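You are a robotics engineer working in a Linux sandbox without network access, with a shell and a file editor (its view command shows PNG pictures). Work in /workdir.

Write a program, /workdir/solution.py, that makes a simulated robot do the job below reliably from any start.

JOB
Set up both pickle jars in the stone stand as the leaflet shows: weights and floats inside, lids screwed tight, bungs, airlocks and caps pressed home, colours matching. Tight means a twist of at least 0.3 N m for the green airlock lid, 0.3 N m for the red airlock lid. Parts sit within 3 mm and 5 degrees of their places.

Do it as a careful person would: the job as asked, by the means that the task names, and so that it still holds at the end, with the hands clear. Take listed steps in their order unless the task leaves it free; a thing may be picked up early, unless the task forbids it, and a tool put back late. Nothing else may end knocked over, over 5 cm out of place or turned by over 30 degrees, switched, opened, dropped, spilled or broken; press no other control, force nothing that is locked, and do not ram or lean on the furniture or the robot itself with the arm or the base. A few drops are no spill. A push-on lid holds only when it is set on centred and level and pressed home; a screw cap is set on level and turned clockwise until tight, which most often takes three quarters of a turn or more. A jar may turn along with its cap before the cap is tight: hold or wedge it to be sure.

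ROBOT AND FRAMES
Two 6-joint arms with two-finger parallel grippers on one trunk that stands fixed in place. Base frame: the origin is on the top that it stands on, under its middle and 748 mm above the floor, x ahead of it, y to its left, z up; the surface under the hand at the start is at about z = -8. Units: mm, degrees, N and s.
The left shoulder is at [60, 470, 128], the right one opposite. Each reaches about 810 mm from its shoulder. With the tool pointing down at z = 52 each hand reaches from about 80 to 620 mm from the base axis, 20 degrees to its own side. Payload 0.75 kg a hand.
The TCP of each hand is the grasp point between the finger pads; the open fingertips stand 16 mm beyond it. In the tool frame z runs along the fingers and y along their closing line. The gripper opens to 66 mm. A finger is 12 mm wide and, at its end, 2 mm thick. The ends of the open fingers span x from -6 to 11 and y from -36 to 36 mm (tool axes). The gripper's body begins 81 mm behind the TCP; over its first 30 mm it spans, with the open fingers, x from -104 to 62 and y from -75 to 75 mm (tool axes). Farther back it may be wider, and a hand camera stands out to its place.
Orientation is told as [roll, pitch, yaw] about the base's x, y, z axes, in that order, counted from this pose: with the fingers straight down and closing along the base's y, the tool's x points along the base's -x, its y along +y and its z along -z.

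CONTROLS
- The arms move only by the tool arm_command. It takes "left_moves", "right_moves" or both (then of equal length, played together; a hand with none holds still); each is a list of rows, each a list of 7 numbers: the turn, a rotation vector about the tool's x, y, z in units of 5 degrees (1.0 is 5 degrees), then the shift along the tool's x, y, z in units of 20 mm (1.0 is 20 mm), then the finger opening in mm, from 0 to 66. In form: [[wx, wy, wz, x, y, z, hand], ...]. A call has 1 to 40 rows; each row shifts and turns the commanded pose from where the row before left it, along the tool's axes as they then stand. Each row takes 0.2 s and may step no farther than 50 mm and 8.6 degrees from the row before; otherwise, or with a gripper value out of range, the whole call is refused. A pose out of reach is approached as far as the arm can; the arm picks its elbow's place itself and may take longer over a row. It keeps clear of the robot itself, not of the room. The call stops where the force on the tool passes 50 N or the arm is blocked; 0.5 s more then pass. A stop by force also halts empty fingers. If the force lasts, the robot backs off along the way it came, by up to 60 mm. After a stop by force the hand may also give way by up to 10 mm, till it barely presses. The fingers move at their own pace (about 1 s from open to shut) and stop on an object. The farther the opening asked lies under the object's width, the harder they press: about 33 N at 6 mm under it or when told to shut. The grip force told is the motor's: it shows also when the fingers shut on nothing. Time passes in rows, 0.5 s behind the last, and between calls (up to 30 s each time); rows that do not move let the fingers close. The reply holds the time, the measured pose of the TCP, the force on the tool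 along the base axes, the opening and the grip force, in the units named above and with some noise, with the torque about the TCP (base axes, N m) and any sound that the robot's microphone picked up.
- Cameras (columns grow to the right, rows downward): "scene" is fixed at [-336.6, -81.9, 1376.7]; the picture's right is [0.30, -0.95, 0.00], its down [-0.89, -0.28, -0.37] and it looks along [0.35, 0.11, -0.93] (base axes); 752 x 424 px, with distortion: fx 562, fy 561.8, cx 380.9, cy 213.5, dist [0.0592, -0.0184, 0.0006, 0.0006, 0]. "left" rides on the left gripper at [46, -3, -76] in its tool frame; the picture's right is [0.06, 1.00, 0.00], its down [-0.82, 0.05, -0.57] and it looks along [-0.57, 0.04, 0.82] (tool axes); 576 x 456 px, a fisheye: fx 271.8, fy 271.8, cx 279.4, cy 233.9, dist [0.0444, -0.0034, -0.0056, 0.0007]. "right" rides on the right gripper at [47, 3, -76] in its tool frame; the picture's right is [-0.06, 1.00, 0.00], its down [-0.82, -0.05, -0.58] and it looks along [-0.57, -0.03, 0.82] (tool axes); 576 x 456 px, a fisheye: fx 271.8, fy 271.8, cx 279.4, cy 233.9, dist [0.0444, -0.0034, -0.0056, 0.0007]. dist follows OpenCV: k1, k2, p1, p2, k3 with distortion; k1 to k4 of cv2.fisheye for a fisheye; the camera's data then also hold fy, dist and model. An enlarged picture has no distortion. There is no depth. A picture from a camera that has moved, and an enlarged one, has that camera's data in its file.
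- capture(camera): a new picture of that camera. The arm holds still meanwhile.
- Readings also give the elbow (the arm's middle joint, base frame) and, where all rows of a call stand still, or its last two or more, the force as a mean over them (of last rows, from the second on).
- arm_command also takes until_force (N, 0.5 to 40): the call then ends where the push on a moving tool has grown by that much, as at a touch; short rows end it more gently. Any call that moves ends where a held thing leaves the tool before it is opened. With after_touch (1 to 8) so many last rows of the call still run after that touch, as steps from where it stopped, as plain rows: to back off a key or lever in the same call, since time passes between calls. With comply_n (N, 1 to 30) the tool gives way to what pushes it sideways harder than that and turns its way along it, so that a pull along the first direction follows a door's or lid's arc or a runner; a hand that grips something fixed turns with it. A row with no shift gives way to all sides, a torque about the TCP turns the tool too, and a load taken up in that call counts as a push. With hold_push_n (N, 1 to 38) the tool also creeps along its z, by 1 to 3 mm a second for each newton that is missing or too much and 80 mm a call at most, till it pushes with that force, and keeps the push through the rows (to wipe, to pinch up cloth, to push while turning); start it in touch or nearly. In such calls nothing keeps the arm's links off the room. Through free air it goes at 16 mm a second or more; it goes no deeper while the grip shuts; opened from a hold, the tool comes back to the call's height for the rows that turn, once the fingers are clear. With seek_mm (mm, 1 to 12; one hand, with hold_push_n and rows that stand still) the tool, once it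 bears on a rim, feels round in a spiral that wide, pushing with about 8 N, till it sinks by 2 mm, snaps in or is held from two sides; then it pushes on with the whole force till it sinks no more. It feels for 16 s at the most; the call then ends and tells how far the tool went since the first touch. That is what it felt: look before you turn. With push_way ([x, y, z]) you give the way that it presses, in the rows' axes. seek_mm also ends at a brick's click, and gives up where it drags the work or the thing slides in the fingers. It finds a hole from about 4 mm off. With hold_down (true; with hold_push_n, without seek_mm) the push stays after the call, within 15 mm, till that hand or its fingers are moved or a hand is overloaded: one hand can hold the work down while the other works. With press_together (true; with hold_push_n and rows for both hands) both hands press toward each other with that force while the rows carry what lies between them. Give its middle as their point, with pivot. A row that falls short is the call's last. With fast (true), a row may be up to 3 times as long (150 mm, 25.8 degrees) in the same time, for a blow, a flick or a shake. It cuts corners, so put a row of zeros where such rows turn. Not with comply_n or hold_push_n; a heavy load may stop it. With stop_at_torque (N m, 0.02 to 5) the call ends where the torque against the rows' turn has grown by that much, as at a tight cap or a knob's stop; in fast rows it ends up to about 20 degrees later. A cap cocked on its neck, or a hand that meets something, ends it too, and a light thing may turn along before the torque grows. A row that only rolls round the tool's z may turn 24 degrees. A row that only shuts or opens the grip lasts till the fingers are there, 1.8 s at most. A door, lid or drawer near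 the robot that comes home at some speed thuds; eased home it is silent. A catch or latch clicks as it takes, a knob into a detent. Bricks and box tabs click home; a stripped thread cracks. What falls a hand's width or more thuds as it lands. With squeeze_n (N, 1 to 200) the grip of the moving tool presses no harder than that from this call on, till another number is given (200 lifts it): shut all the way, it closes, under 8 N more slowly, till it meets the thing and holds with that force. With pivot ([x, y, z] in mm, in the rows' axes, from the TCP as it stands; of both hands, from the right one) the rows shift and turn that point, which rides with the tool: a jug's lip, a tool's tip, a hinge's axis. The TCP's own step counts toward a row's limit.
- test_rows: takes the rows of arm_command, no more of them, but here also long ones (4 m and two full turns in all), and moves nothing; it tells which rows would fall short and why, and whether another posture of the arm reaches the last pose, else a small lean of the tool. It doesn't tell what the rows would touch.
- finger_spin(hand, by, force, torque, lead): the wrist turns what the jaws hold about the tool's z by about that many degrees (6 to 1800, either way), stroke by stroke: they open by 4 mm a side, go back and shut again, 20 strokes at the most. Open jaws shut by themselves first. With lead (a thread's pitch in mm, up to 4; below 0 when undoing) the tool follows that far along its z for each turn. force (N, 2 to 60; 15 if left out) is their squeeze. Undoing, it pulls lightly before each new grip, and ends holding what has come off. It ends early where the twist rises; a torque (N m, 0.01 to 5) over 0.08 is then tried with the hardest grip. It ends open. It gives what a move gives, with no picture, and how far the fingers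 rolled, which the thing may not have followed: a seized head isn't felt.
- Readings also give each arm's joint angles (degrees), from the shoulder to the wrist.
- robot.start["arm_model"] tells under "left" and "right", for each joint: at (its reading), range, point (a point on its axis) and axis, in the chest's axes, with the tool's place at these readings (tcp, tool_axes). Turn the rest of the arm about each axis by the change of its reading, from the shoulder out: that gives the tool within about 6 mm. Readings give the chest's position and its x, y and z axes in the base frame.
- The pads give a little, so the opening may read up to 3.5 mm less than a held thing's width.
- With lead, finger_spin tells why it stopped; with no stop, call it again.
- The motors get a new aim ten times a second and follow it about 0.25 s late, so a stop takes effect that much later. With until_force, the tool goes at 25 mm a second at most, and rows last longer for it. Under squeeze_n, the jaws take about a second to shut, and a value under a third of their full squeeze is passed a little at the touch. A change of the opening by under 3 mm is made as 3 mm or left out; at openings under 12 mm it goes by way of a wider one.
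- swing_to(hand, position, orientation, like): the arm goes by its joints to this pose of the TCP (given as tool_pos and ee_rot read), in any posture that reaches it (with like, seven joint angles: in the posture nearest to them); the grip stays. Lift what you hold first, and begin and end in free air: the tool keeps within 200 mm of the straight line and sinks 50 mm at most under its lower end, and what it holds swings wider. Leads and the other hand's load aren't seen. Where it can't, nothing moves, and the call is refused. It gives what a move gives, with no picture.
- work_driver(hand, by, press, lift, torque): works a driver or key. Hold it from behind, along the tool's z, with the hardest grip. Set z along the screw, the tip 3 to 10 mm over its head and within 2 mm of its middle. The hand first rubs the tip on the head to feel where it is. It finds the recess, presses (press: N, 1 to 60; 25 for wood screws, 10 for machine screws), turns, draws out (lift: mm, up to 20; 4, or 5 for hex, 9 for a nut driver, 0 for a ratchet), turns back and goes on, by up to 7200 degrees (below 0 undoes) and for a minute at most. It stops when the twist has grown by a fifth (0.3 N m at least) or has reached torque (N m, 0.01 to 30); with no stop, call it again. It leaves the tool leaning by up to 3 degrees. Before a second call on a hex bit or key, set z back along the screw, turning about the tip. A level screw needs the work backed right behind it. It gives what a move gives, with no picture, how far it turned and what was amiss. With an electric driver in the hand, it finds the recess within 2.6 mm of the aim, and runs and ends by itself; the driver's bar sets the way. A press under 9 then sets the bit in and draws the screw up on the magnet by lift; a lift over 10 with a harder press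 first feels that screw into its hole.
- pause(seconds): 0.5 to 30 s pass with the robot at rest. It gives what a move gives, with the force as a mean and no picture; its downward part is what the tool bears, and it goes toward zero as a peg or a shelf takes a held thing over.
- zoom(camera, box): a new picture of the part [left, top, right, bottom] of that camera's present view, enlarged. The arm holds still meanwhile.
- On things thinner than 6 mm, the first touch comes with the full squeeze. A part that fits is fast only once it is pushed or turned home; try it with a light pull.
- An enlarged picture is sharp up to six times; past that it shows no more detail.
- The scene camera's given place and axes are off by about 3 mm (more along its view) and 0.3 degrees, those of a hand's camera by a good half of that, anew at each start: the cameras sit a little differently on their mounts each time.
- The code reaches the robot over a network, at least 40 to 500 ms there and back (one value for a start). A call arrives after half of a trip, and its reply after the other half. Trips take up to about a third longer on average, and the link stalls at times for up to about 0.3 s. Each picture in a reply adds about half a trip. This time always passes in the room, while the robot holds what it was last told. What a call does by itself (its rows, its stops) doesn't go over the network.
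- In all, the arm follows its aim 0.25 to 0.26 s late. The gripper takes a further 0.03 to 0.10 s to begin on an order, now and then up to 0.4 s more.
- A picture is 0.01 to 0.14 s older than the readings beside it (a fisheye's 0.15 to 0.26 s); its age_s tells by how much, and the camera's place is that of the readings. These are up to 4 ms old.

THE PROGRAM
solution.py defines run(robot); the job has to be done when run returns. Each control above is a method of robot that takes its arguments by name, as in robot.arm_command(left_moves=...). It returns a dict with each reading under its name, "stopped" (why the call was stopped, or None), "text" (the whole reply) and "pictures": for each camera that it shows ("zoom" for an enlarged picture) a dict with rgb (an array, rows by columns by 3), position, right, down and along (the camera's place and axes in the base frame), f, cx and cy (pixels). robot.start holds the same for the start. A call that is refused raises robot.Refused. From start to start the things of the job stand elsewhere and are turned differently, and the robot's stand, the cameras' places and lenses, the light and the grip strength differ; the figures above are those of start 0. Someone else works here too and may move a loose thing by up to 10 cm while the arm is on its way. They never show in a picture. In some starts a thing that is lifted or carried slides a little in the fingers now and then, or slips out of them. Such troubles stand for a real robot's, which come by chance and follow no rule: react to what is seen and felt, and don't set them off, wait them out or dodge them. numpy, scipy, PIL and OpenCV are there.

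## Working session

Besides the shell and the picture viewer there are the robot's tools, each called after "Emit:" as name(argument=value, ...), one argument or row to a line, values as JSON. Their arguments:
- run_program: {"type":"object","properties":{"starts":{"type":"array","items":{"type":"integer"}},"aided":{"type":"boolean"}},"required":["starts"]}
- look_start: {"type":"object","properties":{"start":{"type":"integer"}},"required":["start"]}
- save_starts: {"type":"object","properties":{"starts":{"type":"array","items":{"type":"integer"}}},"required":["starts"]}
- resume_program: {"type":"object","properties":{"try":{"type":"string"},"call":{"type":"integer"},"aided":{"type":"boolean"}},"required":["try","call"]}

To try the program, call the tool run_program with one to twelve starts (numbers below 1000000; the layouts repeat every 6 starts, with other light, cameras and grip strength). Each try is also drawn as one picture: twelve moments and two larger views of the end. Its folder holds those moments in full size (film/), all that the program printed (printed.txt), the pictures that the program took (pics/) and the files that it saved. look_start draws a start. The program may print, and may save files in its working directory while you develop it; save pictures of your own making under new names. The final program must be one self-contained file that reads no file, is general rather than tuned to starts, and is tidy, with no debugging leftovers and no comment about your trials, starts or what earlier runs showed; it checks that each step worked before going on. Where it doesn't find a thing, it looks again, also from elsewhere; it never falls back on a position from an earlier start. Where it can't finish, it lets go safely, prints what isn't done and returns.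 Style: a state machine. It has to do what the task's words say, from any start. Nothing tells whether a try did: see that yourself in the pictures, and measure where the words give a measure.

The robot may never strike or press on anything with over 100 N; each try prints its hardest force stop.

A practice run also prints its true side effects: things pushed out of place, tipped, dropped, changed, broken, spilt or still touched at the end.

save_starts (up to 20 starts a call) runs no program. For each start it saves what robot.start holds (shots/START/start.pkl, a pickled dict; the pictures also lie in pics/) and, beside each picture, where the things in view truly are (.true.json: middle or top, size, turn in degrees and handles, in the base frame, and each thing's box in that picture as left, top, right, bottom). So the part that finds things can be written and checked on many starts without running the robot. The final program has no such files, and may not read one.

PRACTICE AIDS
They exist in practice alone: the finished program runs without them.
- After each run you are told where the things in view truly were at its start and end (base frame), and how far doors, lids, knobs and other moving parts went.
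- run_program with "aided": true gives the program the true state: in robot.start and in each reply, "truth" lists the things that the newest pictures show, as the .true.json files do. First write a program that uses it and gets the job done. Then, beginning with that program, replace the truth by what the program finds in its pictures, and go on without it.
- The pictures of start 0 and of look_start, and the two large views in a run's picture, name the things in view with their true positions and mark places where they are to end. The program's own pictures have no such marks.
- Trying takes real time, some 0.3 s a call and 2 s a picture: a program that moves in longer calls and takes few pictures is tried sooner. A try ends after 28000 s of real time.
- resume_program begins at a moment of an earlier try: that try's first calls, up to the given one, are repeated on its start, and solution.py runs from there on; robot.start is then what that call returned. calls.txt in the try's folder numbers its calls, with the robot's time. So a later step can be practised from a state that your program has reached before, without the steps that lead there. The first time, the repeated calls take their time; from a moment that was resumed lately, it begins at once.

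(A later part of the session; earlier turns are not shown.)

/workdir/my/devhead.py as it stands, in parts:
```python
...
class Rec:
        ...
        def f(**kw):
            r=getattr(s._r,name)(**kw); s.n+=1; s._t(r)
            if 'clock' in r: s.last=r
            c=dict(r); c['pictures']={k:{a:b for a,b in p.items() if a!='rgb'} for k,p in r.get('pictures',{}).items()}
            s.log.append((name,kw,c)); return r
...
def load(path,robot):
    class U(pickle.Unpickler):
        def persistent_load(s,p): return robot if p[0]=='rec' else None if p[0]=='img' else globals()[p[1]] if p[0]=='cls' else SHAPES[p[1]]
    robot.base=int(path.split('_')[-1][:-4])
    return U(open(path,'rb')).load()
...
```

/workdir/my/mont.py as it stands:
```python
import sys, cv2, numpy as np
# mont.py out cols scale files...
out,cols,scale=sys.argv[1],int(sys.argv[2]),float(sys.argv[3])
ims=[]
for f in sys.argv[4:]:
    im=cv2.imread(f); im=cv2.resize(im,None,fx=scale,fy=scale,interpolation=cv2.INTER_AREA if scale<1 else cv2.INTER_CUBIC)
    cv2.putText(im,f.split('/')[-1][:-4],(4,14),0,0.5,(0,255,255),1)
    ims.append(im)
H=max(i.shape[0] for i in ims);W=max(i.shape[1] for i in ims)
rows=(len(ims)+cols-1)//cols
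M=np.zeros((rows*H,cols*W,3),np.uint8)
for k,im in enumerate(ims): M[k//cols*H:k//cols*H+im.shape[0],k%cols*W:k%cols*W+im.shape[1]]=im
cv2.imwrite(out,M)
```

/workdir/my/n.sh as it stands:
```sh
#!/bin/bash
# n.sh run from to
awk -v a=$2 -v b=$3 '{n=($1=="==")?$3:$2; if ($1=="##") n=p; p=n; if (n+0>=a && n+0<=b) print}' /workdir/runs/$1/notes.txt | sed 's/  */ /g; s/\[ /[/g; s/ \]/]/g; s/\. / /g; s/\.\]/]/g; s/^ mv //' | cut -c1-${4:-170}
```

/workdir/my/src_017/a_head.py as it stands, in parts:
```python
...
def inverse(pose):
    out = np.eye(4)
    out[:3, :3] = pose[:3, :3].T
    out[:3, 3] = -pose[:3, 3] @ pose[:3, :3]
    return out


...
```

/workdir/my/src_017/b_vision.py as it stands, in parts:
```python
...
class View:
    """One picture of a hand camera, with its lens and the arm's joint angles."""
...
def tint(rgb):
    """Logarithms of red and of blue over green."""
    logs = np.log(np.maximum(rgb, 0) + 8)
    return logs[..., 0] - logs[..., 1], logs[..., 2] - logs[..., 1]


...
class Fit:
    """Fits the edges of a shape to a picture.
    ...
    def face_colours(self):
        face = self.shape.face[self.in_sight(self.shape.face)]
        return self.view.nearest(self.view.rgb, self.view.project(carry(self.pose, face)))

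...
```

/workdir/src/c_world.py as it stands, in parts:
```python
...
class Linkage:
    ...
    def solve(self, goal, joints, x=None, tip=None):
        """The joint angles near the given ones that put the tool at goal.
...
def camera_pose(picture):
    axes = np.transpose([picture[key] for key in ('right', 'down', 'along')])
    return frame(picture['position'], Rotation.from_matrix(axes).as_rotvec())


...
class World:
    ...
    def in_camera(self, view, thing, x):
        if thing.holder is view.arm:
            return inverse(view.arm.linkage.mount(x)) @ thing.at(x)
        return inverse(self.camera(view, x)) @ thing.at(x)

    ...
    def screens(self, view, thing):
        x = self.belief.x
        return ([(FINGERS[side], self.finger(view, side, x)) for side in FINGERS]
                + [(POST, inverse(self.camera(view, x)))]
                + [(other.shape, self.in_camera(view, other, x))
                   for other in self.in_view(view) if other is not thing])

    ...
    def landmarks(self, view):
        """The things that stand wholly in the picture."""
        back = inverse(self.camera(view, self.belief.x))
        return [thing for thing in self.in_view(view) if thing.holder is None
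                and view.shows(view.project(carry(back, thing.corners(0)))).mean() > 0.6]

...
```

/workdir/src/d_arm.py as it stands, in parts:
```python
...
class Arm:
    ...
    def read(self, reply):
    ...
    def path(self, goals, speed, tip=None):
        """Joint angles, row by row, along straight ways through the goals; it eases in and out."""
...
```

Emit:
run_program(
  starts=[0,1,2,3,22,23,24,25],
  aided=true,
)

```text
start 0: the program ran to its end; ended at 935 s after 553 calls; force stops 0; side effects: none; picture: runs/022_start0/film.png
truly, at the start (base frame, mm): jar stand middle [149.0, 8.0, 9.0], turned -71.0 degrees; green tomato jar middle [254.0, 225.0, 68.0], turned -84.0 degrees; pickle weight middle [248.0, 335.0, 15.0], turned -84.0 degrees; airlock float middle [59.0, 264.0, 19.0], turned -84.0 degrees; red pepper jar middle [267.0, -188.0, 68.0], turned -94.0 degrees; pickle weight middle [264.0, -298.0, 15.0], turned -94.0 degrees; airlock float middle [74.0, -232.0, 19.0], turned -94.0 degrees; green airlock lid middle [159.0, 216.0, 13.0], turned -84.0 degrees; green bung middle [80.0, 203.0, 13.0], turned -84.0 degrees; green airlock middle [158.0, 331.0, 41.0], turned -84.0 degrees; green airlock cap middle [68.0, 329.0, 8.0], turned -84.0 degrees; red airlock lid middle [173.0, -181.0, 13.0], turned -94.0 degrees; red bung middle [93.0, -170.0, 13.0], turned -94.0 degrees; red airlock middle [174.0, -296.0, 41.0], turned -94.0 degrees; red airlock cap middle [84.0, -296.0, 8.0], turned -94.0 degrees; pickling leaflet middle [452.0, 32.0, 125.0], turned -86.0 degrees
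truly, at the end (base frame, mm): jar stand middle [149.0, 8.0, 9.0], turned -71.0 degrees; green tomato jar middle [133.0, 57.0, 70.0], turned -73.0 degrees; pickle weight middle [133.0, 56.0, 119.0], turned -37.0 degrees; red pepper jar middle [166.0, -42.0, 70.0], turned -73.0 degrees; pickle weight middle [166.0, -41.0, 119.0], turned -59.0 degrees; airlock float middle [137.0, -266.0, 19.0], turned -94.0 degrees; green airlock lid middle [133.0, 57.0, 134.0], turned -155.0 degrees; green bung middle [133.0, 57.0, 147.0], turned -91.0 degrees; green airlock middle [133.0, 57.0, 176.0], turned -84.0 degrees; green airlock cap middle [133.0, 57.0, 209.0], turned -83.0 degrees; red airlock lid middle [166.0, -42.0, 134.0], turned -147.0 degrees; red bung middle [166.0, -42.0, 147.0], turned -76.0 degrees; red airlock middle [166.0, -42.0, 176.0], turned -97.0 degrees; red airlock cap middle [84.0, -296.0, 8.0], turned -94.0 degrees; pepper board middle [173.0, -237.0, 7.0], turned -94.0 degrees; tomato board middle [159.0, 272.0, 7.0], turned -84.0 degrees
red float: it is not where it was
red float: its place was not where it had been
red float: its place was not where it had been
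red float: its place was not where it had been
red float: its place was not where it had been
red float: its place was not where it had been
Not done: red float, red cap

start 1: the program ran to its end; ended at 901 s after 581 calls; force stops 0; side effects: none; picture: runs/022_start1/film.png
truly, at the start (base frame, mm): jar stand middle [158.0, -9.0, 13.0], turned -68.0 degrees; green tomato jar middle [217.0, 181.0, 72.0], turned -87.0 degrees; pickle weight middle [215.0, 291.0, 19.0], turned -87.0 degrees; airlock float middle [24.0, 228.0, 23.0], turned -87.0 degrees; red pepper jar middle [281.0, -193.0, 72.0], turned -86.0 degrees; pickle weight middle [293.0, -302.0, 19.0], turned -86.0 degrees; airlock float middle [95.0, -263.0, 23.0], turned -86.0 degrees; green airlock lid middle [122.0, 175.0, 17.0], turned -87.0 degrees; green bung middle [42.0, 166.0, 16.0], turned -87.0 degrees; green airlock middle [125.0, 291.0, 44.0], turned -87.0 degrees; green airlock cap middle [35.0, 291.0, 12.0], turned -87.0 degrees; red airlock lid middle [186.0, -199.0, 17.0], turned -86.0 degrees; red bung middle [106.0, -199.0, 16.0], turned -86.0 degrees; red airlock middle [203.0, -313.0, 44.0], turned -86.0 degrees; red airlock cap middle [114.0, -325.0, 12.0], turned -86.0 degrees; pickling leaflet middle [430.0, -45.0, 128.0], turned -84.0 degrees
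truly, at the end (base frame, mm): jar stand middle [159.0, -10.0, 13.0], turned -71.0 degrees; green tomato jar middle [141.0, 39.0, 74.0], turned -72.0 degrees; pickle weight middle [142.0, 39.0, 123.0], turned -56.0 degrees; red pepper jar middle [176.0, -59.0, 74.0], turned -72.0 degrees; pickle weight middle [177.0, -59.0, 123.0], turned -146.0 degrees; airlock float middle [94.0, -263.0, 23.0], turned -87.0 degrees; green airlock lid middle [141.0, 39.0, 137.0], turned -30.0 degrees; green bung middle [141.0, 39.0, 151.0], turned -118.0 degrees; green airlock middle [141.0, 39.0, 179.0], turned -88.0 degrees; green airlock cap middle [141.0, 39.0, 213.0], turned -88.0 degrees; red airlock lid middle [176.0, -59.0, 137.0], turned -150.0 degrees; red bung middle [176.0, -59.0, 151.0], turned -66.0 degrees; red airlock middle [176.0, -59.0, 179.0], turned -87.0 degrees; red airlock cap middle [114.0, -325.0, 12.0], turned -86.0 degrees; pepper board middle [194.0, -254.0, 11.0], turned -86.0 degrees; tomato board middle [124.0, 231.0, 11.0], turned -87.0 degrees
green weight: it is not where it was
red float: its place was not where it had been
red float: its place was not where it had been
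red float: its place was not where it had been
red float: its place was not where it had been
red float: its place was not where it had been
red float: its place was not where it had been
Not done: red float, red cap

start 2: the program ran to its end; ended at 846 s after 621 calls; force stops 0; side effects: none; picture: runs/022_start2/film.png
truly, at the start (base frame, mm): jar stand middle [164.0, 13.0, 10.0], turned -69.0 degrees; green tomato jar middle [236.0, 210.0, 69.0], turned -91.0 degrees; pickle weight middle [243.0, 320.0, 16.0], turned -91.0 degrees; airlock float middle [47.0, 270.0, 20.0], turned -91.0 degrees; red pepper jar middle [211.0, -168.0, 69.0], turned -94.0 degrees; pickle weight middle [208.0, -278.0, 16.0], turned -94.0 degrees; airlock float middle [17.0, -211.0, 20.0], turned -94.0 degrees; green airlock lid middle [141.0, 211.0, 14.0], turned -91.0 degrees; green bung middle [61.0, 207.0, 14.0], turned -91.0 degrees; green airlock middle [153.0, 326.0, 42.0], turned -91.0 degrees; green airlock cap middle [63.0, 333.0, 9.0], turned -91.0 degrees; red airlock lid middle [117.0, -160.0, 14.0], turned -94.0 degrees; red bung middle [37.0, -149.0, 14.0], turned -94.0 degrees; red airlock middle [118.0, -276.0, 42.0], turned -94.0 degrees; red airlock cap middle [27.0, -275.0, 9.0], turned -94.0 degrees; checked towel middle [288.0, -589.0, 15.0], its own corners [[260.0, -579.0, -6.0], [386.0, -541.0, -6.0], [389.0, -631.0, -6.0], [138.0, -678.0, -6.0]], 23% lying open
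truly, at the end (base frame, mm): jar stand middle [164.0, 13.0, 10.0], turned -69.0 degrees; green tomato jar middle [146.0, 62.0, 71.0], turned -69.0 degrees; pickle weight middle [145.0, 63.0, 120.0], turned -124.0 degrees; red pepper jar middle [183.0, -36.0, 71.0], turned -70.0 degrees; pickle weight middle [184.0, -34.0, 120.0], turned -55.0 degrees; airlock float middle [184.0, -35.0, 190.0], turned -96.0 degrees; green airlock lid middle [146.0, 62.0, 134.0], turned -31.0 degrees; green bung middle [146.0, 62.0, 148.0], turned -98.0 degrees; green airlock middle [146.0, 62.0, 176.0], turned -79.0 degrees; green airlock cap middle [146.0, 62.0, 210.0], turned -98.0 degrees; red airlock lid middle [183.0, -36.0, 135.0], turned 75.0 degrees; red bung middle [183.0, -36.0, 148.0], turned -102.0 degrees; red airlock middle [183.0, -36.0, 176.0], turned -98.0 degrees; red airlock cap middle [183.0, -36.0, 210.0], turned -101.0 degrees; tomato board middle [147.0, 266.0, 8.0], turned -91.0 degrees; pepper board middle [118.0, -216.0, 8.0], turned -95.0 degrees
Both jars are set up.

start 3: the program ran to its end; ended at 966 s after 566 calls; force stops 0; side effects: none; picture: runs/022_start3/film.png
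truly, at the start (base frame, mm): jar stand middle [223.0, -15.0, 11.0], turned -93.0 degrees; green tomato jar middle [262.0, 217.0, 70.0], turned -86.0 degrees; pickle weight middle [259.0, 327.0, 17.0], turned -86.0 degrees; airlock float middle [69.0, 261.0, 21.0], turned -86.0 degrees; red pepper jar middle [215.0, -189.0, 70.0], turned -88.0 degrees; pickle weight middle [224.0, -299.0, 17.0], turned -88.0 degrees; airlock float middle [27.0, -255.0, 21.0], turned -88.0 degrees; green airlock lid middle [168.0, 210.0, 15.0], turned -86.0 degrees; green bung middle [88.0, 199.0, 15.0], turned -86.0 degrees; green airlock middle [169.0, 325.0, 43.0], turned -86.0 degrees; green airlock cap middle [79.0, 325.0, 10.0], turned -86.0 degrees; red airlock lid middle [120.0, -193.0, 15.0], turned -88.0 degrees; red bung middle [40.0, -191.0, 15.0], turned -88.0 degrees; red airlock middle [135.0, -307.0, 43.0], turned -88.0 degrees; red airlock cap middle [45.0, -317.0, 10.0], turned -88.0 degrees; pickling leaflet middle [438.0, -36.0, 127.0], turned -101.0 degrees
truly, at the end (base frame, mm): jar stand middle [222.0, -15.0, 11.0], turned -94.0 degrees; green tomato jar middle [226.0, 37.0, 72.0], turned -95.0 degrees; red pepper jar middle [218.0, -67.0, 72.0], turned -95.0 degrees; pickle weight middle [218.0, -67.0, 121.0], turned -149.0 degrees; airlock float middle [29.0, -253.0, 21.0], turned -77.0 degrees; green airlock lid middle [226.0, 37.0, 136.0], turned -26.0 degrees; green bung middle [226.0, 37.0, 149.0], turned -86.0 degrees; green airlock middle [226.0, 37.0, 177.0], turned -82.0 degrees; green airlock cap middle [226.0, 37.0, 211.0], turned -88.0 degrees; red airlock lid middle [218.0, -67.0, 136.0], turned 62.0 degrees; red bung middle [218.0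, -67.0, 149.0], turned -92.0 degrees; red airlock middle [218.0, -67.0, 177.0], turned -81.0 degrees; red airlock cap middle [46.0, -318.0, 10.0], turned -88.0 degrees; pepper board middle [128.0, -248.0, 9.0], turned -88.0 degrees; tomato board middle [168.0, 266.0, 9.0], turned -86.0 degrees; checked towel middle [304.0, -599.0, 16.0], its own corners [[277.0, -590.0, -5.0], [401.0, -549.0, -5.0], [406.0, -639.0, -5.0], [156.0, -691.0, -5.0]], 23% lying open
red float: its place was not where it had been
red float: its place was not where it had been
red float: its place was not where it had been
red float: its place was not where it had been
red float: its place was not where it had been
red float: its place was not where it had been
Not done: red float, red cap

start 22: the program ran to its end; ended at 735 s after 505 calls; force stops 0; side effects: none; picture: runs/022_start22/film.png
truly, at the start (base frame, mm): jar stand middle [168.0, -22.0, 13.0], turned -82.0 degrees; green tomato jar middle [194.0, 178.0, 72.0], turned -85.0 degrees; pickle weight middle [190.0, 288.0, 19.0], turned -85.0 degrees; airlock float middle [0.0, 220.0, 23.0], turned -85.0 degrees; red pepper jar middle [191.0, -202.0, 72.0], turned -92.0 degrees; pickle weight middle [193.0, -312.0, 19.0], turned -92.0 degrees; airlock float middle [0.0, -254.0, 23.0], turned -92.0 degrees; green airlock lid middle [99.0, 170.0, 17.0], turned -85.0 degrees; green bung middle [20.0, 158.0, 16.0], turned -85.0 degrees; green airlock middle [100.0, 285.0, 44.0], turned -85.0 degrees; green airlock cap middle [10.0, 284.0, 12.0], turned -85.0 degrees; red airlock lid middle [97.0, -199.0, 17.0], turned -92.0 degrees; red bung middle [17.0, -191.0, 16.0], turned -92.0 degrees; red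 airlock middle [103.0, -314.0, 44.0], turned -92.0 degrees; red airlock cap middle [13.0, -317.0, 12.0], turned -92.0 degrees; pickling leaflet middle [381.0, -1.0, 129.0], turned -91.0 degrees
truly, at the end (base frame, mm): jar stand middle [168.0, -22.0, 13.0], turned -83.0 degrees; green tomato jar middle [161.0, 30.0, 74.0], turned -85.0 degrees; pickle weight middle [161.0, 30.0, 123.0], turned -129.0 degrees; airlock float middle [0.0, 220.0, 23.0], turned -85.0 degrees; red pepper jar middle [175.0, -73.0, 74.0], turned -84.0 degrees; pickle weight middle [175.0, -73.0, 123.0], turned -60.0 degrees; green airlock lid middle [161.0, 30.0, 137.0], turned -59.0 degrees; green bung middle [161.0, 30.0, 151.0], turned -92.0 degrees; green airlock middle [100.0, 285.0, 44.0], turned -85.0 degrees; green airlock cap middle [10.0, 284.0, 12.0], turned -85.0 degrees; red airlock lid middle [175.0, -73.0, 137.0], turned 60.0 degrees; red bung middle [175.0, -73.0, 151.0], turned -93.0 degrees; red airlock middle [175.0, -73.0, 179.0], turned -94.0 degrees; red airlock cap middle [175.0, -73.0, 213.0], turned -95.0 degrees; pepper board middle [99.0, -255.0, 11.0], turned -92.0 degrees; tomato board middle [100.0, 225.0, 11.0], turned -85.0 degrees
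green airlock: it is not where it was
green airlock: it is not to be seen standing upright
green airlock: it is not to be seen standing upright
green airlock: it is not to be seen standing upright
green airlock: it is not where it was
green airlock: it is not to be seen standing upright
Not done: green airlock, green float, green cap

start 23: the program ran to its end; ended at 864 s after 505 calls; force stops 0; side effects: none; picture: runs/022_start23/film.png
truly, at the start (base frame, mm): jar stand middle [130.0, -1.0, 11.0], turned -101.0 degrees; green tomato jar middle [227.0, 190.0, 70.0], turned -89.0 degrees; pickle weight middle [231.0, 300.0, 17.0], turned -89.0 degrees; airlock float middle [37.0, 245.0, 21.0], turned -89.0 degrees; red pepper jar middle [210.0, -191.0, 70.0], turned -100.0 degrees; pickle weight middle [197.0, -300.0, 17.0], turned -100.0 degrees; airlock float middle [13.0, -216.0, 21.0], turned -100.0 degrees; green airlock lid middle [133.0, 188.0, 15.0], turned -89.0 degrees; green bung middle [53.0, 182.0, 15.0], turned -89.0 degrees; green airlock middle [141.0, 304.0, 43.0], turned -89.0 degrees; green airlock cap middle [51.0, 308.0, 10.0], turned -89.0 degrees; red airlock lid middle [116.0, -175.0, 15.0], turned -100.0 degrees; red bung middle [38.0, -157.0, 15.0], turned -100.0 degrees; red airlock middle [107.0, -290.0, 43.0], turned -100.0 degrees; red airlock cap middle [17.0, -281.0, 10.0], turned -100.0 degrees; pickling leaflet middle [432.0, -45.0, 127.0], turned -94.0 degrees
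truly, at the end (base frame, mm): jar stand middle [131.0, -2.0, 11.0], turned -102.0 degrees; green tomato jar middle [143.0, 49.0, 72.0], turned -104.0 degrees; pickle weight middle [143.0, 48.0, 121.0], turned -128.0 degrees; red pepper jar middle [120.0, -53.0, 72.0], turned -104.0 degrees; pickle weight middle [120.0, -54.0, 121.0], turned -150.0 degrees; airlock float middle [119.0, -53.0, 191.0], turned -105.0 degrees; green airlock lid middle [143.0, 49.0, 135.0], turned 178.0 degrees; green bung middle [143.0, 49.0, 149.0], turned -113.0 degrees; green airlock middle [143.0, 49.0, 177.0], turned -95.0 degrees; green airlock cap middle [143.0, 49.0, 211.0], turned -106.0 degrees; red airlock lid middle [120.0, -53.0, 135.0], turned -114.0 degrees; red bung middle [120.0, -53.0, 149.0], turned -172.0 degrees; red airlock middle [120.0, -53.0, 177.0], turned -103.0 degrees; red airlock cap middle [120.0, -53.0, 211.0], turned -105.0 degrees; tomato board middle [136.0, 244.0, 9.0], turned -89.0 degrees; pepper board middle [112.0, -230.0, 9.0], turned -100.0 degrees
Both jars are set up.

start 24: the program ran to its end; ended at 935 s after 556 calls; force stops 0; side effects: none; picture: runs/022_start24/film.png
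truly, at the start (base frame, mm): jar stand middle [149.0, 8.0, 9.0], turned -71.0 degrees; green tomato jar middle [254.0, 225.0, 68.0], turned -84.0 degrees; pickle weight middle [248.0, 335.0, 15.0], turned -84.0 degrees; airlock float middle [59.0, 264.0, 19.0], turned -84.0 degrees; red pepper jar middle [267.0, -188.0, 68.0], turned -94.0 degrees; pickle weight middle [264.0, -298.0, 15.0], turned -94.0 degrees; airlock float middle [74.0, -232.0, 19.0], turned -94.0 degrees; green airlock lid middle [159.0, 216.0, 13.0], turned -84.0 degrees; green bung middle [80.0, 203.0, 13.0], turned -84.0 degrees; green airlock middle [158.0, 331.0, 41.0], turned -84.0 degrees; green airlock cap middle [68.0, 328.0, 8.0], turned -84.0 degrees; red airlock lid middle [173.0, -181.0, 13.0], turned -94.0 degrees; red bung middle [93.0, -170.0, 13.0], turned -94.0 degrees; red airlock middle [174.0, -296.0, 41.0], turned -94.0 degrees; red airlock cap middle [84.0, -296.0, 8.0], turned -94.0 degrees; pickling leaflet middle [452.0, 32.0, 125.0], turned -86.0 degrees
truly, at the end (base frame, mm): jar stand middle [149.0, 8.0, 9.0], turned -71.0 degrees; green tomato jar middle [133.0, 58.0, 70.0], turned -71.0 degrees; pickle weight middle [132.0, 57.0, 119.0], turned -36.0 degrees; red pepper jar middle [166.0, -41.0, 70.0], turned -71.0 degrees; pickle weight middle [166.0, -41.0, 119.0], turned -57.0 degrees; green airlock lid middle [133.0, 58.0, 134.0], turned -153.0 degrees; green bung middle [133.0, 58.0, 147.0], turned -91.0 degrees; green airlock middle [133.0, 58.0, 176.0], turned -73.0 degrees; green airlock cap middle [133.0, 58.0, 209.0], turned -84.0 degrees; red airlock lid middle [166.0, -41.0, 134.0], turned -140.0 degrees; red bung middle [166.0, -41.0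, 147.0], turned -75.0 degrees; red airlock middle [166.0, -41.0, 176.0], turned -96.0 degrees; red airlock cap middle [166.0, -41.0, 209.0], turned -102.0 degrees; tomato board middle [159.0, 271.0, 7.0], turned -84.0 degrees; pepper board middle [173.0, -236.0, 7.0], turned -94.0 degrees; checked towel middle [347.0, -580.0, 15.0], its own corners [[319.0, -572.0, -7.0], [441.0, -523.0, -7.0], [452.0, -613.0, -7.0], [206.0, -682.0, -6.0]], 23% lying open
red airlock: its place was not where it had been
Both jars are set up.

start 25: the program ran to its end; ended at 957 s after 601 calls; force stops 1, the hardest at 50 N; side effects: none; picture: runs/022_start25/film.png
truly, at the start (base frame, mm): jar stand middle [158.0, -9.0, 13.0], turned -68.0 degrees; green tomato jar middle [217.0, 181.0, 72.0], turned -87.0 degrees; pickle weight middle [215.0, 291.0, 19.0], turned -87.0 degrees; airlock float middle [24.0, 228.0, 23.0], turned -87.0 degrees; red pepper jar middle [280.0, -193.0, 72.0], turned -86.0 degrees; pickle weight middle [293.0, -302.0, 19.0], turned -86.0 degrees; airlock float middle [95.0, -263.0, 23.0], turned -86.0 degrees; green airlock lid middle [122.0, 175.0, 17.0], turned -87.0 degrees; green bung middle [42.0, 166.0, 16.0], turned -87.0 degrees; green airlock middle [125.0, 291.0, 44.0], turned -87.0 degrees; green airlock cap middle [35.0, 291.0, 12.0], turned -87.0 degrees; red airlock lid middle [186.0, -199.0, 17.0], turned -86.0 degrees; red bung middle [106.0, -199.0, 16.0], turned -86.0 degrees; red airlock middle [203.0, -313.0, 44.0], turned -86.0 degrees; red airlock cap middle [114.0, -325.0, 12.0], turned -86.0 degrees; pickling leaflet middle [430.0, -45.0, 128.0], turned -84.0 degrees
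truly, at the end (base frame, mm): jar stand middle [158.0, -9.0, 13.0], turned -68.0 degrees; green tomato jar middle [139.0, 40.0, 74.0], turned -69.0 degrees; pickle weight middle [138.0, 40.0, 123.0], turned -123.0 degrees; red pepper jar middle [177.0, -59.0, 74.0], turned -68.0 degrees; pickle weight middle [175.0, -60.0, 123.0], turned -142.0 degrees; green airlock lid middle [139.0, 40.0, 137.0], turned -98.0 degrees; green bung middle [139.0, 40.0, 151.0], turned -64.0 degrees; green airlock middle [139.0, 40.0, 179.0], turned -82.0 degrees; green airlock cap middle [139.0, 40.0, 213.0], turned -79.0 degrees; red airlock lid middle [177.0, -59.0, 137.0], turned -144.0 degrees; red bung middle [177.0, -59.0, 151.0], turned -82.0 degrees; red airlock middle [177.0, -59.0, 179.0], turned -83.0 degrees; red airlock cap middle [177.0, -59.0, 213.0], turned -79.0 degrees; pepper board middle [194.0, -254.0, 11.0], turned -86.0 degrees; tomato board middle [123.0, 231.0, 11.0], turned -87.0 degrees; pickling leaflet middle [430.0, -45.0, 128.0], turned -84.0 degrees
green lid: it is not where it was
Both jars are set up.
```

```bash
cd /workdir; for r in runs/022_start*; do echo $r; grep -h "look" $r/notes.txt | grep ":[FN]" | head -8 | sed 's/  */ /g' | tr '\n' ';'; echo; done; grep -h "stopped" runs/022_start*/notes.txt | cut -c1-200
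```

```text
runs/022_start0
 look 44 stand:N jar:T 0.56/1.00 s1.6; look 169 stand:N; look 225 stand:N; look 292 bung:F 0.47/0.60 s1.1 c1.0; look 327 bung:F 0.53/0.58 s0.9 c1.0; look 442 float:F 0.12/1.00 s1.5 c0.8;
runs/022_start1
 look 41 stand:N jar:T 0.53/1.00 s1.0; look 71 stand:N jar:T 0.55/1.00 s0.6; look 89 weight:F 0.10/0.93 s0.4 c1.0; look 172 stand:N; look 224 stand:N; look 292 bung:F 0.36/0.57 s1.5 c1.0; look 332 bung:F 0.41/0.60 s0.9 c1.0;
runs/022_start2
 look 40 stand:N jar:T 0.50/1.00 s1.0; look 161 stand:N; look 214 stand:N; look 279 stand:N; look 527 stand:N;
runs/022_start22
 look 32 stand:N jar:T 0.54/1.00 s1.2; look 40 stand:T 0.97/0.31 s1.0 jar:F 0.48/0.90 s2.6 c1.0; look 147 stand:N; look 197 stand:N; look 265 stand:N; look 324 airlock:F 0.96/1.00 s1.0 c0.4; look 393 airlock:F 0.97/1.00 s0.5 c0.4;
runs/022_start23
 look 67 stand:N jar:T 0.52/1.00 s0.8; look 148 stand:N; look 201 stand:N; look 285 stand:N;
runs/022_start24
 look 158 stand:N; look 214 stand:N; look 280 bung:F 0.34/0.57 s0.6 c1.0; look 318 bung:F 0.35/0.55 s1.5 c0.9;
runs/022_start25
 look 39 stand:N jar:T 0.58/1.00 s1.7; look 143 lid:F 0.06/1.00 s0.9 c0.0; look 160 stand:N; look 217 stand:N; look 283 bung:F 0.37/0.61 s1.2 c1.0; look 314 bung:F 0.46/0.55 s1.0 c1.0;
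runs/022_start3
 look 68 stand:N jar:T 0.50/1.00 s1.2; look 139 stand:N; look 153 stand:N; look 207 stand:N; look 269 stand:N; look 304 stand:N;
    mv 332 r 2 sock [-0.1 -0.4 16.1] tilt 0.5 yaw 92 F [0. 3. 6.] T 0.06 op 23.0 [177. -58. 152. -86.   0.]  stopped in row 2 (right hand): the force on the tool passed its limit 
```

```bash
cd /workdir && my/n.sh 022_start1 455 480 130; ls runs/022_start1 | grep "^v" | tr '\n' ' '
```

```text
455 l 0 [145.3 37.6 234.5] yaw -91 F [-1 7 -5] T 0.02 op 33.4 [141 39 193 -87 0] 
456 l 4 [144.5 35.1 268.1] yaw -90 F [-3 11 -7] T -0.02 op 33.4 [141 39 193 -87 0] 
== call 456 check green float t 712.3
 look 457 stand:T 0.85/0.33 s0.7
 look 458 float:T 0.99/0.73 s0.3
== call 458 next_part green float t 712.3
## placed green float [-0 0 33] tilt 0.0 setbacks 0
459 l 12 [167.7 328.4 265.7] yaw -90 F [2 -5 4] T 0.04 op 33.4 [141 39 193 -87 0] 
== call 459 approach red float t 716.7
461 r 10 [99.9 -263.9 105.5] yaw 90 F [-1 -0 5] T 0.03 op 41.8 [95 -263 23 -86 0] 
 look 462 float:T 0.98/1.00 s0.4
463 r 3 [98.9 -263.7 65.4] yaw 90 F [2 -1 5] T 0.02 op 41.8 [95 -263 23 -86 0] 
 look 464 float:T 0.94/1.00 s0.5
== call 464 pick red float t 721.7
465 r 3 [98.9 -263 49.8] yaw 90 F [-1 1 5] T -0.03 op 41.8 [95 -263 23 -86 0] 
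466 r 2 [99.3 -261.1 46.3] yaw 90 F [-2 -7 0] T 0.00 op 41.8 [95 -263 23 -86 0] 
467 r 2 [100 -261.2 47.3] yaw 90 F [1 8 -2] T -0.03 op 41.8 [95 -263 23 -86 0] 
468 r 2 [100.2 -263 47.2] yaw 90 F [2 8 -1] T 0.05 op 41.8 [95 -263 23 -86 0] 
469 r 2 [98.8 -262.8 47] yaw 91 F [2 7 -1] T 0.05 op 41.8 [95 -263 23 -86 0] 
470 r 0 [98.9 -262.1 47.1] yaw 91 F [2 8 1] T 0.01 op 21.5 [94 -263 23 -86 0] 
471 r 4 [98 -261.2 83.4] yaw 90 F [1 2 -7] T 0.03 op 21.5 [94 -262 59 -86 0] 
== call 471 bring red float t 732.0
473 r 17 [179.8 -29.8 285.6] yaw 90 F [-4 -14 -9] T -0.04 op 21.5 [175 -32 260 -87 1] 
 look 474 stand:T 0.94/0.34 s1.4
 look 475 float:T 0.89/0.78 s0.5
476 r 4 sock [0.1 0 84.4] tilt 0.1 yaw 90 F [4 12 8] T 0.02 op 21.5 [176 -58 244 -87 1] 
 look 477 float:T 0.91/0.78 s0.3
== call 477 find_stand red float t 739.4
478 r 11 [172.3 -330.1 270.5] yaw 90 F [2 6 6] T -0.01 op 21.5 [168 -330 245 -86 0] 
479 l 11 [168.4 49.4 259.2] yaw -90 F [-2 11 -5] T -0.03 op 33.4 [168 -330 245 -86 0] 
v029_jar.jpg v031_jar.jpg v039_jar.jpg v041_jar.jpg v050_jar.jpg v053_jar.jpg v054_jar.jpg v058_jar.jpg v060_jar.jpg v069_jar.jpg v071_jar.jpg v079_jar.jpg v082_jar.jpg v083_jar.jpg v087_weight.jpg v089_weight.jpg v097_weight.jpg v099_weight.jpg v106_weight.jpg v107_weight.jpg v109_weight.jpg v116_weight.jpg v119_weight.jpg v120_weight.jpg v124_weight.jpg v126_weight.jpg v135_weight.jpg v136_weight.jpg v138_weight.jpg v151_weight.jpg v158_weight.jpg v159_weight.jpg v163_lid.jpg v165_lid.jpg v172_lid.jpg v173_lid.jpg v175_lid.jpg v180_lid.jpg v206_lid.jpg v207_lid.jpg v211_lid.jpg v213_lid.jpg v224_lid.jpg v225_lid.jpg v227_lid.jpg v239_lid.jpg v276_lid.jpg v277_lid.jpg v281_bung.jpg v283_bung.jpg v291_bung.jpg v292_bung.jpg v294_bung.jpg v306_bung.jpg v317_bung.jpg v318_bung.jpg v322_bung.jpg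 v324_bung.jpg v331_bung.jpg v332_bung.jpg v334_bung.jpg v341_bung.jpg v350_bung.jpg v351_bung.jpg v355_airlock.jpg v357_airlock.jpg v364_airlock.jpg v365_airlock.jpg v367_airlock.jpg v377_airlock.jpg v386_airlock.jpg v387_airlock.jpg v391_airlock.jpg v393_airlock.jpg v403_airlock.jpg v404_airlock.jpg v406_airlock.jpg v413_airlock.jpg v423_airlock.jpg v424_airlock.jpg v428_float.jpg v430_float.jpg v442_float.jpg v443_float.jpg v445_float.jpg v454_float.jpg v457_float.jpg v458_float.jpg v462_float.jpg v464_float.jpg v474_float.jpg v475_float.jpg v477_float.jpg v485_float.jpg v486_float.jpg v488_float.jpg v496_float.jpg v497_float.jpg v499_float.jpg v507_float.jpg v508_float.jpg v510_float.jpg v518_float.jpg v519_float.jpg v521_float.jpg v529_float.jpg v530_float.jpg v532_float.jpg v544_cap.jpg v546_cap.jpg v557_cap.jpg v558_cap.jpg v560_cap.jpg v570_cap.jpg v579_cap.jpg v580_cap.jpg 
```

```bash
cd /workdir && my/n.sh 022_start25 305 340 130
```

```text
 look 305 bung:T 0.98/1.00 s0.5
== call 305 pick red bung t 544.7
306 r 3 [109.8 -201.4 34] yaw 78 F [0 2 4] T -0.01 op 45.0 [106 -199 16 -86 0] 
307 r 2 [110.3 -199.6 32.2] yaw 78 F [-1 -7 1] T -0.06 op 45.0 [106 -199 16 -86 0] 
308 r 2 [109.8 -201.4 30.4] yaw 78 F [0 2 3] T 0.02 op 45.0 [106 -199 16 -86 0] 
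309 r 0 [109.8 -203.1 29.2] yaw 78 F [-0 1 3] T 0.03 op 22.0 [106 -199 16 -86 0] 
310 r 4 [109.7 -202.1 64.6] yaw 78 F [0 0 -7] T 0.02 op 20.1 [106 -199 52 -95 1] 
== call 310 bring red bung t 553.5
312 r 14 [183.6 -33.8 203.8] yaw 92 F [2 13 3] T 0.01 op 20.1 [178 -32 189 -82 0] 
 look 313 stand:T 0.99/0.29 s0.9
 look 314 bung:F 0.46/0.55 s1.0 c1.0
315 r 4 sock [0.6 0.1 33.4] tilt 0.1 yaw 92 F [3 10 3] T 0.00 op 23.8 [178 -58 169 -82 0] 
 look 316 bung:T 0.97/0.68 s0.7
== call 316 insert red bung t 561.2
317 r 2 sock [-0.2 0.7 23.7] tilt 0.3 yaw 92 F [1 1 4] T 0.02 op 23.8 [177 -57 159 -82 0] 
318 r 2 sock [-1 0.2 25.3] tilt 0.1 yaw 92 F [3 11 2] T 0.01 op 23.9 [177 -57 160 -82 0] 
319 r 1 sock [0 -0.2 25.9] tilt 0.0 yaw 92 F [2 10 2] T 0.04 op 23.9 [177 -58 161 -82 0] 
320 r 2 sock [-0.1 -0.2 18.7] tilt 0.3 yaw 92 F [0 2 5] T -0.03 op 23.9 [178 -58 154 -82 0] 
321 r 2 sock [0.4 1.2 15] tilt 0.2 yaw 92 F [1 6 14] T 0.03 op 23.9 [178 -58 152 -86 0] 
 look 322 bung:T 0.96/0.70 s5.4
== call 322 fasten red bung t 568.9
== call 322 press red bung t 568.9
323 r 0 sock [0.3 0.5 16.2] tilt 0.0 yaw 92 F [0 2 12] T -0.06 op 23.2 [178 -58 152 -86 0] 
324 r 1 sock [0.4 0.3 16.1] tilt 0.2 yaw 92 F [2 7 20] T 0.03 op 23.2 [177 -58 152 -86 0] 
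325 r 1 sock [0.3 0 16.1] tilt 0.1 yaw 92 F [2 6 21] T 0.04 op 23.2 [177 -58 152 -86 0] 
326 r 1 sock [0.3 0 16.1] tilt 0.1 yaw 92 F [1 5 22] T 0.05 op 23.2 [177 -58 152 -86 0] 
327 r 1 sock [-0 -0.3 15.9] tilt 0.5 yaw 92 F [2 7 28] T 0.01 op 23.2 [177 -58 152 -86 0] 
328 r 2 sock [0.1 -0.3 15.9] tilt 0.5 yaw 92 F [1 2 26] T 0.04 op 23.2 [177 -58 152 -86 0] 
329 r 2 sock [0.1 -0.3 15.9] tilt 0.5 yaw 92 F [3 9 30] T 0.06 op 23.2 [177 -58 152 -86 0] 
330 r 2 sock [-0 -0.4 15.9] tilt 0.4 yaw 92 F [3 4 34] T 0.07 op 23.2 [177 -58 152 -86 0] 
331 r 2 sock [-0 -0.5 15.8] tilt 0.4 yaw 92 F [7 15 47] T -0.03 op 23.2 [177 -58 152 -86 0] 
332 r 2 sock [-0.1 -0.4 16.1] tilt 0.5 yaw 92 F [0 3 6] T 0.06 op 23.0 [177 -58 152 -86 0] stopped in row 2 (right hand): the forc
== call 332 release red bung t 582.7
333 r 0 [184.1 -59.8 166.3] yaw 92 F [0 -1 -0] T 0.02 op 37.0 [178 -57 152 -82 0] 
334 r 4 [183.4 -59.1 206.7] yaw 92 F [0 -1 -5] T 0.03 op 37.0 [178 -57 152 -82 0] 
== call 334 check red bung t 586.0
 look 335 stand:T 0.96/0.35 s1.0
 look 336 bung:T 0.94/1.00 s0.7
== call 336 tamp red bung t 586.0
337 r 0 [183.2 -59.4 208.7] yaw 91 F [0 1 -4] T 0.00 op 16.0 [178 -57 152 -82 0] 
338 r 8 [182.6 -54.9 186] yaw 91 F [-3 -10 -4] T 0.01 op 16.0 [178 -57 152 -82 0] 
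339 r 2 [184 -53.7 183.4] yaw 91 F [-4 -10 -3] T -0.02 op 16.0 [178 -57 152 -82 0] 
340 r 1 [183.6 -55.7 182] yaw 91 F [1 2 4] T 0.01 op 16.0 [178 -57 152 -82 0] 
```

```bash
cd /workdir && my/n.sh 022_start25 341 356 130; cd runs; python3 ../my/mont.py /tmp/m.png 3 0.7 022_start1/v475_float.jpg 022_start1/v477_float.jpg 022_start1/v292_bung.jpg 022_start1/v172_lid.jpg 022_start22/v324_airlock.jpg 022_start1/v474_float.jpg
```

```text
341 r 2 [183.2 -53.6 183.5] yaw 92 F [-3 -10 -4] T -0.01 op 16.0 [178 -57 152 -82 0] 
342 r 1 [182.9 -55 180.9] yaw 92 F [0 2 2] T 0.01 op 16.0 [178 -57 152 -82 0] 
343 r 2 [183.7 -53.3 182.5] yaw 91 F [-4 -9 -4] T -0.01 op 16.0 [178 -57 152 -82 0] 
344 r 2 [183.2 -56.3 183.1] yaw 92 F [3 12 4] T 0.05 op 16.0 [178 -57 152 -82 0] 
345 r 2 [183.9 -53.9 183.9] yaw 91 F [-3 -10 -4] T -0.05 op 16.0 [178 -57 152 -82 0] 
346 r 3 [183.7 -54.1 178.9] yaw 91 F [3 10 3] T -0.01 op 16.0 [178 -57 152 -82 0] 
347 r 1 [183.3 -54.5 177.4] yaw 91 F [2 5 14] T 0.02 op 16.0 [178 -57 151 -82 0] snap 
348 r 1 [183.3 -54.4 177.5] yaw 91 F [-2 -10 2] T -0.02 op 16.0 [178 -57 151 -82 0] 
349 r 4 [183.3 -54.5 213.5] yaw 91 F [-4 -11 -6] T -0.02 op 16.0 [178 -58 151 -82 0] 
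350 r 0 [183.5 -54.9 213.6] yaw 91 F [1 2 0] T 0.02 op 37.0 [178 -58 151 -82 0] 
== call 350 check red bung t 607.9
 look 351 stand:T 0.96/0.33 s1.2
 look 352 bung:T 0.93/1.00 s1.8
== call 352 next_part red bung t 607.9
## placed red bung [0 0 15] tilt 0.0 setbacks 0
354 r 11 [169.2 -328.9 208.3] yaw 90 F [4 6 2] T 0.02 op 37.0 [178 -58 151 -82 0] 
== call 354 approach green airlock t 613.2
```

View /tmp/m.png

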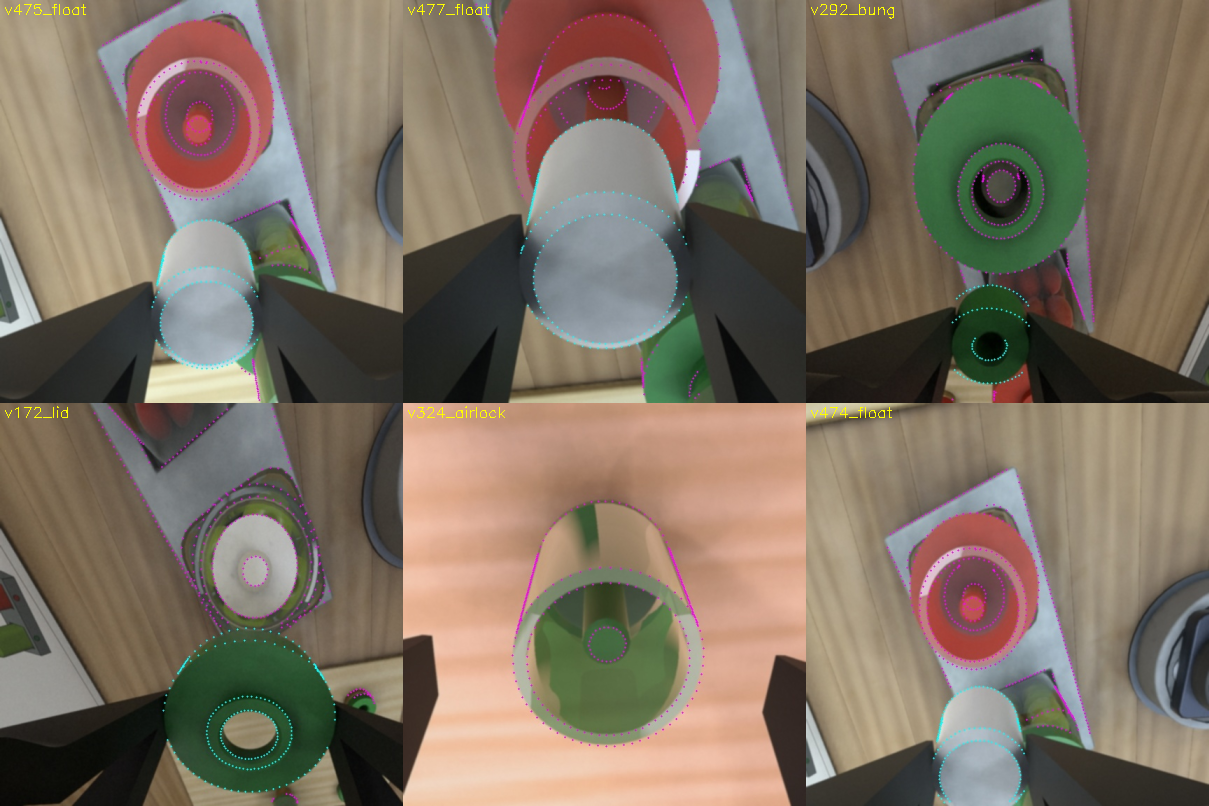

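```bash
cd /workdir && cat my/t.py; cat my/dv.py; ls runs/*/pics -d | tr '\n' ' '; ls runs/022_start22/pics | head -12; df -h /workdir | tail -1; du -sh runs/022_start22
```

```text
from dv import *
runs=sorted(glob.glob('runs/015_start*'))
def truth_of(run):
    T={}
    for n,kw,r in pickle.load(open(run+'/log.pkl','rb')):
        for t in r.get('truth') or []:
            if 'size' in t: T[(t['name'].split()[-1],t['centre'][1]>0 if 'stand' not in t['name'] else 0)]=t
    return T
ST={}
for run in (runs if len(sys.argv)<2 else sys.argv[1:]):
    start,items=oldrun(run); T=truth_of(run); t0=time.time()
    w=World(); arms={h:FakeArm(start,h,w) for h in('left','right')}
    for h in arms: w.calibrate_mount(View(start['pictures'][h],arms[h],None))
    stand=w.new('stand'); K={h:[w.new(k,c) for k in('lid','cap','bung','weight','float','airlock','jar')] for h,c in(('left','green'),('right','red'))}
    hist={}; V=[]
    for i,it in enumerate(items[1:]):
        if 'zoom' not in it[0]: continue
        v=mkview(it,arms); h=it[1]; s=1 if h=='left' else -1
        for t in K[h]+[stand]:
            H=hist.setdefault((h,t.kind),[])
            if t.anchor is None:
                if t is stand and i%9!=7: continue
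                r=w.find(v,t,(150,0) if t is stand else (150,s*250),190,0 if t is stand else BOARD+{'bung':1.5,'airlock':2}.get(t.kind,0))
                H.append('F' if r else 'f')
            else:
                f=w.match(v,t)[2]; r=w.observe(v,t,variances(3,1,2 if t.kind=="airlock" else .1,6))
                if r is not None: H.append(str(min(9,int(f.support*10))) if r else f'({it[0][-13:-4].split("_")[0].strip("/s")}:{f.support:.2f},{f.surprise:.1f},c{f.colour_share(t.looks):.1f})')
        V.append((it[0],w.camera(v,w.belief.x)))
    print(run,round(time.time()-t0))
    E=[(t,T[(t.kind,(h=='left'))]) for h in K for t in K[h] if t.anchor is not None]
    X=np.array([t.pose[:2,3] for t,_ in E]);Y=np.array([u['centre'][:2] for _,u in E],float)
    M,_=cv2.estimateAffinePartial2D(X,Y,ransacReprojThreshold=4); out=''
    for (h,k),H in hist.items():
        t=stand if k=='stand' else [t for t in K[h] if t.kind==k][0]; u=T[(k,(h=='left') if k!='stand' else 0)]
        e=(M@np.r_[t.pose[:2,3],1]-u['centre'][:2]).round(1) if t.anchor is not None else None
        ye=f"yaw{wrap(yaw_of(t.pose)+np.arctan2(M[1,0],M[0,0])/DEG-u['yaw'],90):.1f}" if k in('jar',) and e is not None else ''
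        if e is None or abs(e).max()>2 or '(' in ''.join(H) or 'f' in H or ye: out+=f"  {h[0]} {k} {''.join(H)} {e} {ye};"
    print(out)
    pickle.dump((w,K,stand,dict(V),M,T),open(run+'/w.pkl','wb'))
# offline helpers
import sys,pickle,glob,json,time
sys.path.insert(0,'/workdir/my')
exec(''.join(open(f).read() for f in sorted(glob.glob('/workdir/src/[a-c]_*.py'))))
np.set_printoptions(suppress=True,linewidth=200,precision=2)
class FakeArm:
    def __init__(s,start,side,w): s.linkage=Linkage(start,side,w.belief); s.opening=66; s.side=side
def oldrun(run):
    log=pickle.load(open(run+'/log.pkl','rb'))
    files=sorted(glob.glob(run+'/pics/*.png'),key=lambda f:int(f.split('/')[-1].split('_')[0]))
    files=[f for f in files if not f.split('/')[-1].startswith('000')]
    out=[]; last=log[0][2]; k=0
    for n,kw,r in log[1:]:
        if 'left_tool_pos' in r: last=r
        for c,p in r['pictures'].items():
            out.append((files[k],kw['camera'],p,last)); k+=1
    return log[0][2],out
def mkview(item,arms):
    f,h,p,last=item; p=dict(p,rgb=cv2.imread(f)[:,:,::-1].copy()); a=arms[h]; L=a.linkage; a.opening=last[h+'_opening']
    q=L.solve(camera_pose(p)@inverse(L.lens),np.array(last[h+'_joint angles'])[L.JOINTS]*DEG)
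    v=View(p,a,q); v.raw=p['rgb']; v.file=f; L.look_from(q); return v
def overlay(w,v,sc=1,things=None,hid=False):
    im=cv2.resize(np.clip(v.rgb[:,:,::-1],0,255).astype(np.uint8),None,fx=sc,fy=sc,interpolation=cv2.INTER_CUBIC)
    for t in things or w.in_view(v):
        f=Fit(v,t.shape,w.in_camera(v,t,w.belief.x),np.eye(6),w.screens(v,t))
        for u in v.project(carry(f.pose,f.points)): cv2.circle(im,tuple(((u+.5)*sc-.5).round().astype(int)),1,(255,0,255),-1)
    return im
def sheet(ims,cols,out='/workdir/my/m.png',size=None):
    if size: ims=[cv2.resize(i,None,fx=size/max(i.shape[:2]),fy=size/max(i.shape[:2]),interpolation=cv2.INTER_AREA) for i in ims]
    H=max(i.shape[0] for i in ims);W=max(i.shape[1] for i in ims); rows=(len(ims)+cols-1)//cols
    M=np.zeros((rows*H,cols*W,3),np.uint8)
    for k,im in enumerate(ims): M[k//cols*H:k//cols*H+im.shape[0],k%cols*W:k%cols*W+im.shape[1]]=im
    cv2.imwrite(out,M)
runs/002_start1/pics runs/011_start0/pics runs/012_start0/pics runs/013_start0/pics runs/014_start0/pics runs/015_start1/pics runs/015_start12/pics runs/015_start2/pics runs/015_start3/pics runs/015_start4/pics runs/015_start5/pics runs/016_start0/pics runs/016_start5/pics runs/017_start0/pics runs/017_start1/pics runs/017_start2/pics runs/017_start3/pics runs/017_start4/pics runs/017_start5/pics runs/018_start3/pics runs/019_start2/pics runs/020_start2/pics runs/021_start2/pics runs/022_start0/pics runs/022_start1/pics runs/022_start2/pics runs/022_start22/pics runs/022_start23/pics runs/022_start24/pics runs/022_start25/pics runs/022_start3/pics 000_left.json
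000_left.png
000_right.json
000_right.png
000_scene.json
000_scene.png
007_zoom.json
007_zoom.png
010_zoom.json
010_zoom.png
012_zoom.json
012_zoom.png
/dev/vda        252G  3.3G   78G   5% /
100M	runs/022_start22
```

```bash
cd /workdir && cat > my/st.py <<'E'
# load states of full runs offline
import sys,glob,re,os
exec(''.join(open(f).read() for f in sorted(glob.glob('/workdir/src/[a-z]_*.py')))+open('/workdir/my/devhead.py').read())
class Dummy: base=0
def states(run):
    out=[]
    for l in open(f'/workdir/runs/{run}/notes.txt'):
        if l.startswith('== call'): p=l.split(); out.append((int(p[2]),p[3],' '.join(p[4:-2])))
    return out
def state(run,n):
    job=load(f'/workdir/runs/{run}/state_{n}.pkl',Dummy())[0]
    for t in job.world.things: t.__dict__.setdefault('base',None)
    return job
@functools.lru_cache(20)
def runlog(run): return pickle.load(open(f'/workdir/runs/{run}/log.pkl','rb'))
def view(run,n,job):
    L=runlog(run); name,kw,r=L[n]; (c,p),=r['pictures'].items(); arm=[a for a in job.world.arms if a.side==kw['camera']][0]
    last=next(L[k][2] for k in range(n,-1,-1) if 'left_tool_pos' in L[k][2]); arm.read(dict(last,stopped=None))
    p=dict(p,rgb=cv2.imread(f'/workdir/runs/{run}/pics/{n:03d}_{c}.png')[:,:,::-1].copy())
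    return View(p,arm,arm.linkage.solve(camera_pose(p)@inverse(arm.linkage.lens),arm.joints))
def shots(run,a,b): return [n for n in range(a+1,b+1) if runlog(run)[n][0] in('zoom','capture')]
E
cat > my/col.py <<'E'
from st import *
for run in sorted(os.path.basename(r) for r in glob.glob('runs/017_start[45]')+glob.glob('runs/022_*')):
    S=states(run); n1=S[1][0]; job=state(run,n1); w=job.world; D=collections.defaultdict(list)
    def add(job,v,t,tag):
        w=job.world; f=Fit(v,t.shape,w.in_camera(v,t,w.belief.x),np.eye(6),w.screens(v,t)); c=f.face_colours()
        if len(c)>4: D[v.arm.side,tag].append(c)
    for n in shots(run,0,n1):
        v=view(run,n,job)
        for t in w.landmarks(v):
            if t.kind=='stand' or (t.colour=='green')==(v.arm.side=='left'): add(job,v,t,t.kind)
    for n,s,p in S:
        if s=='pick' and 'airlock' in p: j=state(run,n); add(j,view(run,n,j),j.part,'near')
    for side in('left','right'):
        im=cv2.imread(f'runs/{run}/pics/000_{side}.png')[:,:,::-1].astype(float)
        print(run[4:],side[0],' '.join(f"{k[:4]} {np.median(tint(np.vstack(D[side,k]))[0])*100:.0f}/{np.median(tint(np.vstack(D[side,k]))[1])*100:.0f}" for k in('stand','weight','float','lid','cap','bung','airlock','near','jar') if D[side,k]))
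E
PYTHONPATH=my python3 my/col.py
```

```text
Traceback (most recent call last):
  File "/workdir/my/col.py", line 1, in <module>
    from st import *
  File "/workdir/my/st.py", line 3, in <module>
    exec(''.join(open(f).read() for f in sorted(glob.glob('/workdir/src/[a-z]_*.py')))+open('/workdir/my/devhead.py').read())
    ~~~~^^^^^^^^^^^^^^^^^^^^^^^^^^^^^^^^^^^^^^^^^^^^^^^^^^^^^^^^^^^^^^^^^^^^^^^^^^^^^^^^^^^^^^^^^^^^^^^^^^^^^^^^^^^^^^^^^^^^^
  File "<string>", line 14, in <module>
ModuleNotFoundError: No module named 'cv2'
```

```bash
cd /workdir && echo $PYTHONPATH; python3 my/col.py
```

```text
Traceback (most recent call last):
  File "/workdir/my/col.py", line 8, in <module>
    v=view(run,n,job)
  File "/workdir/my/st.py", line 19, in view
    p=dict(p,rgb=cv2.imread(f'/workdir/runs/{run}/pics/{n:03d}_{c}.png')[:,:,::-1].copy())
                 ~~~~~~~~~~~~~~~~~~~~~~~~~~~~~~~~~~~~~~~~~~~~~~~~~~~~~~~^^^^^^^^^^
TypeError: 'NoneType' object is not subscriptable
```

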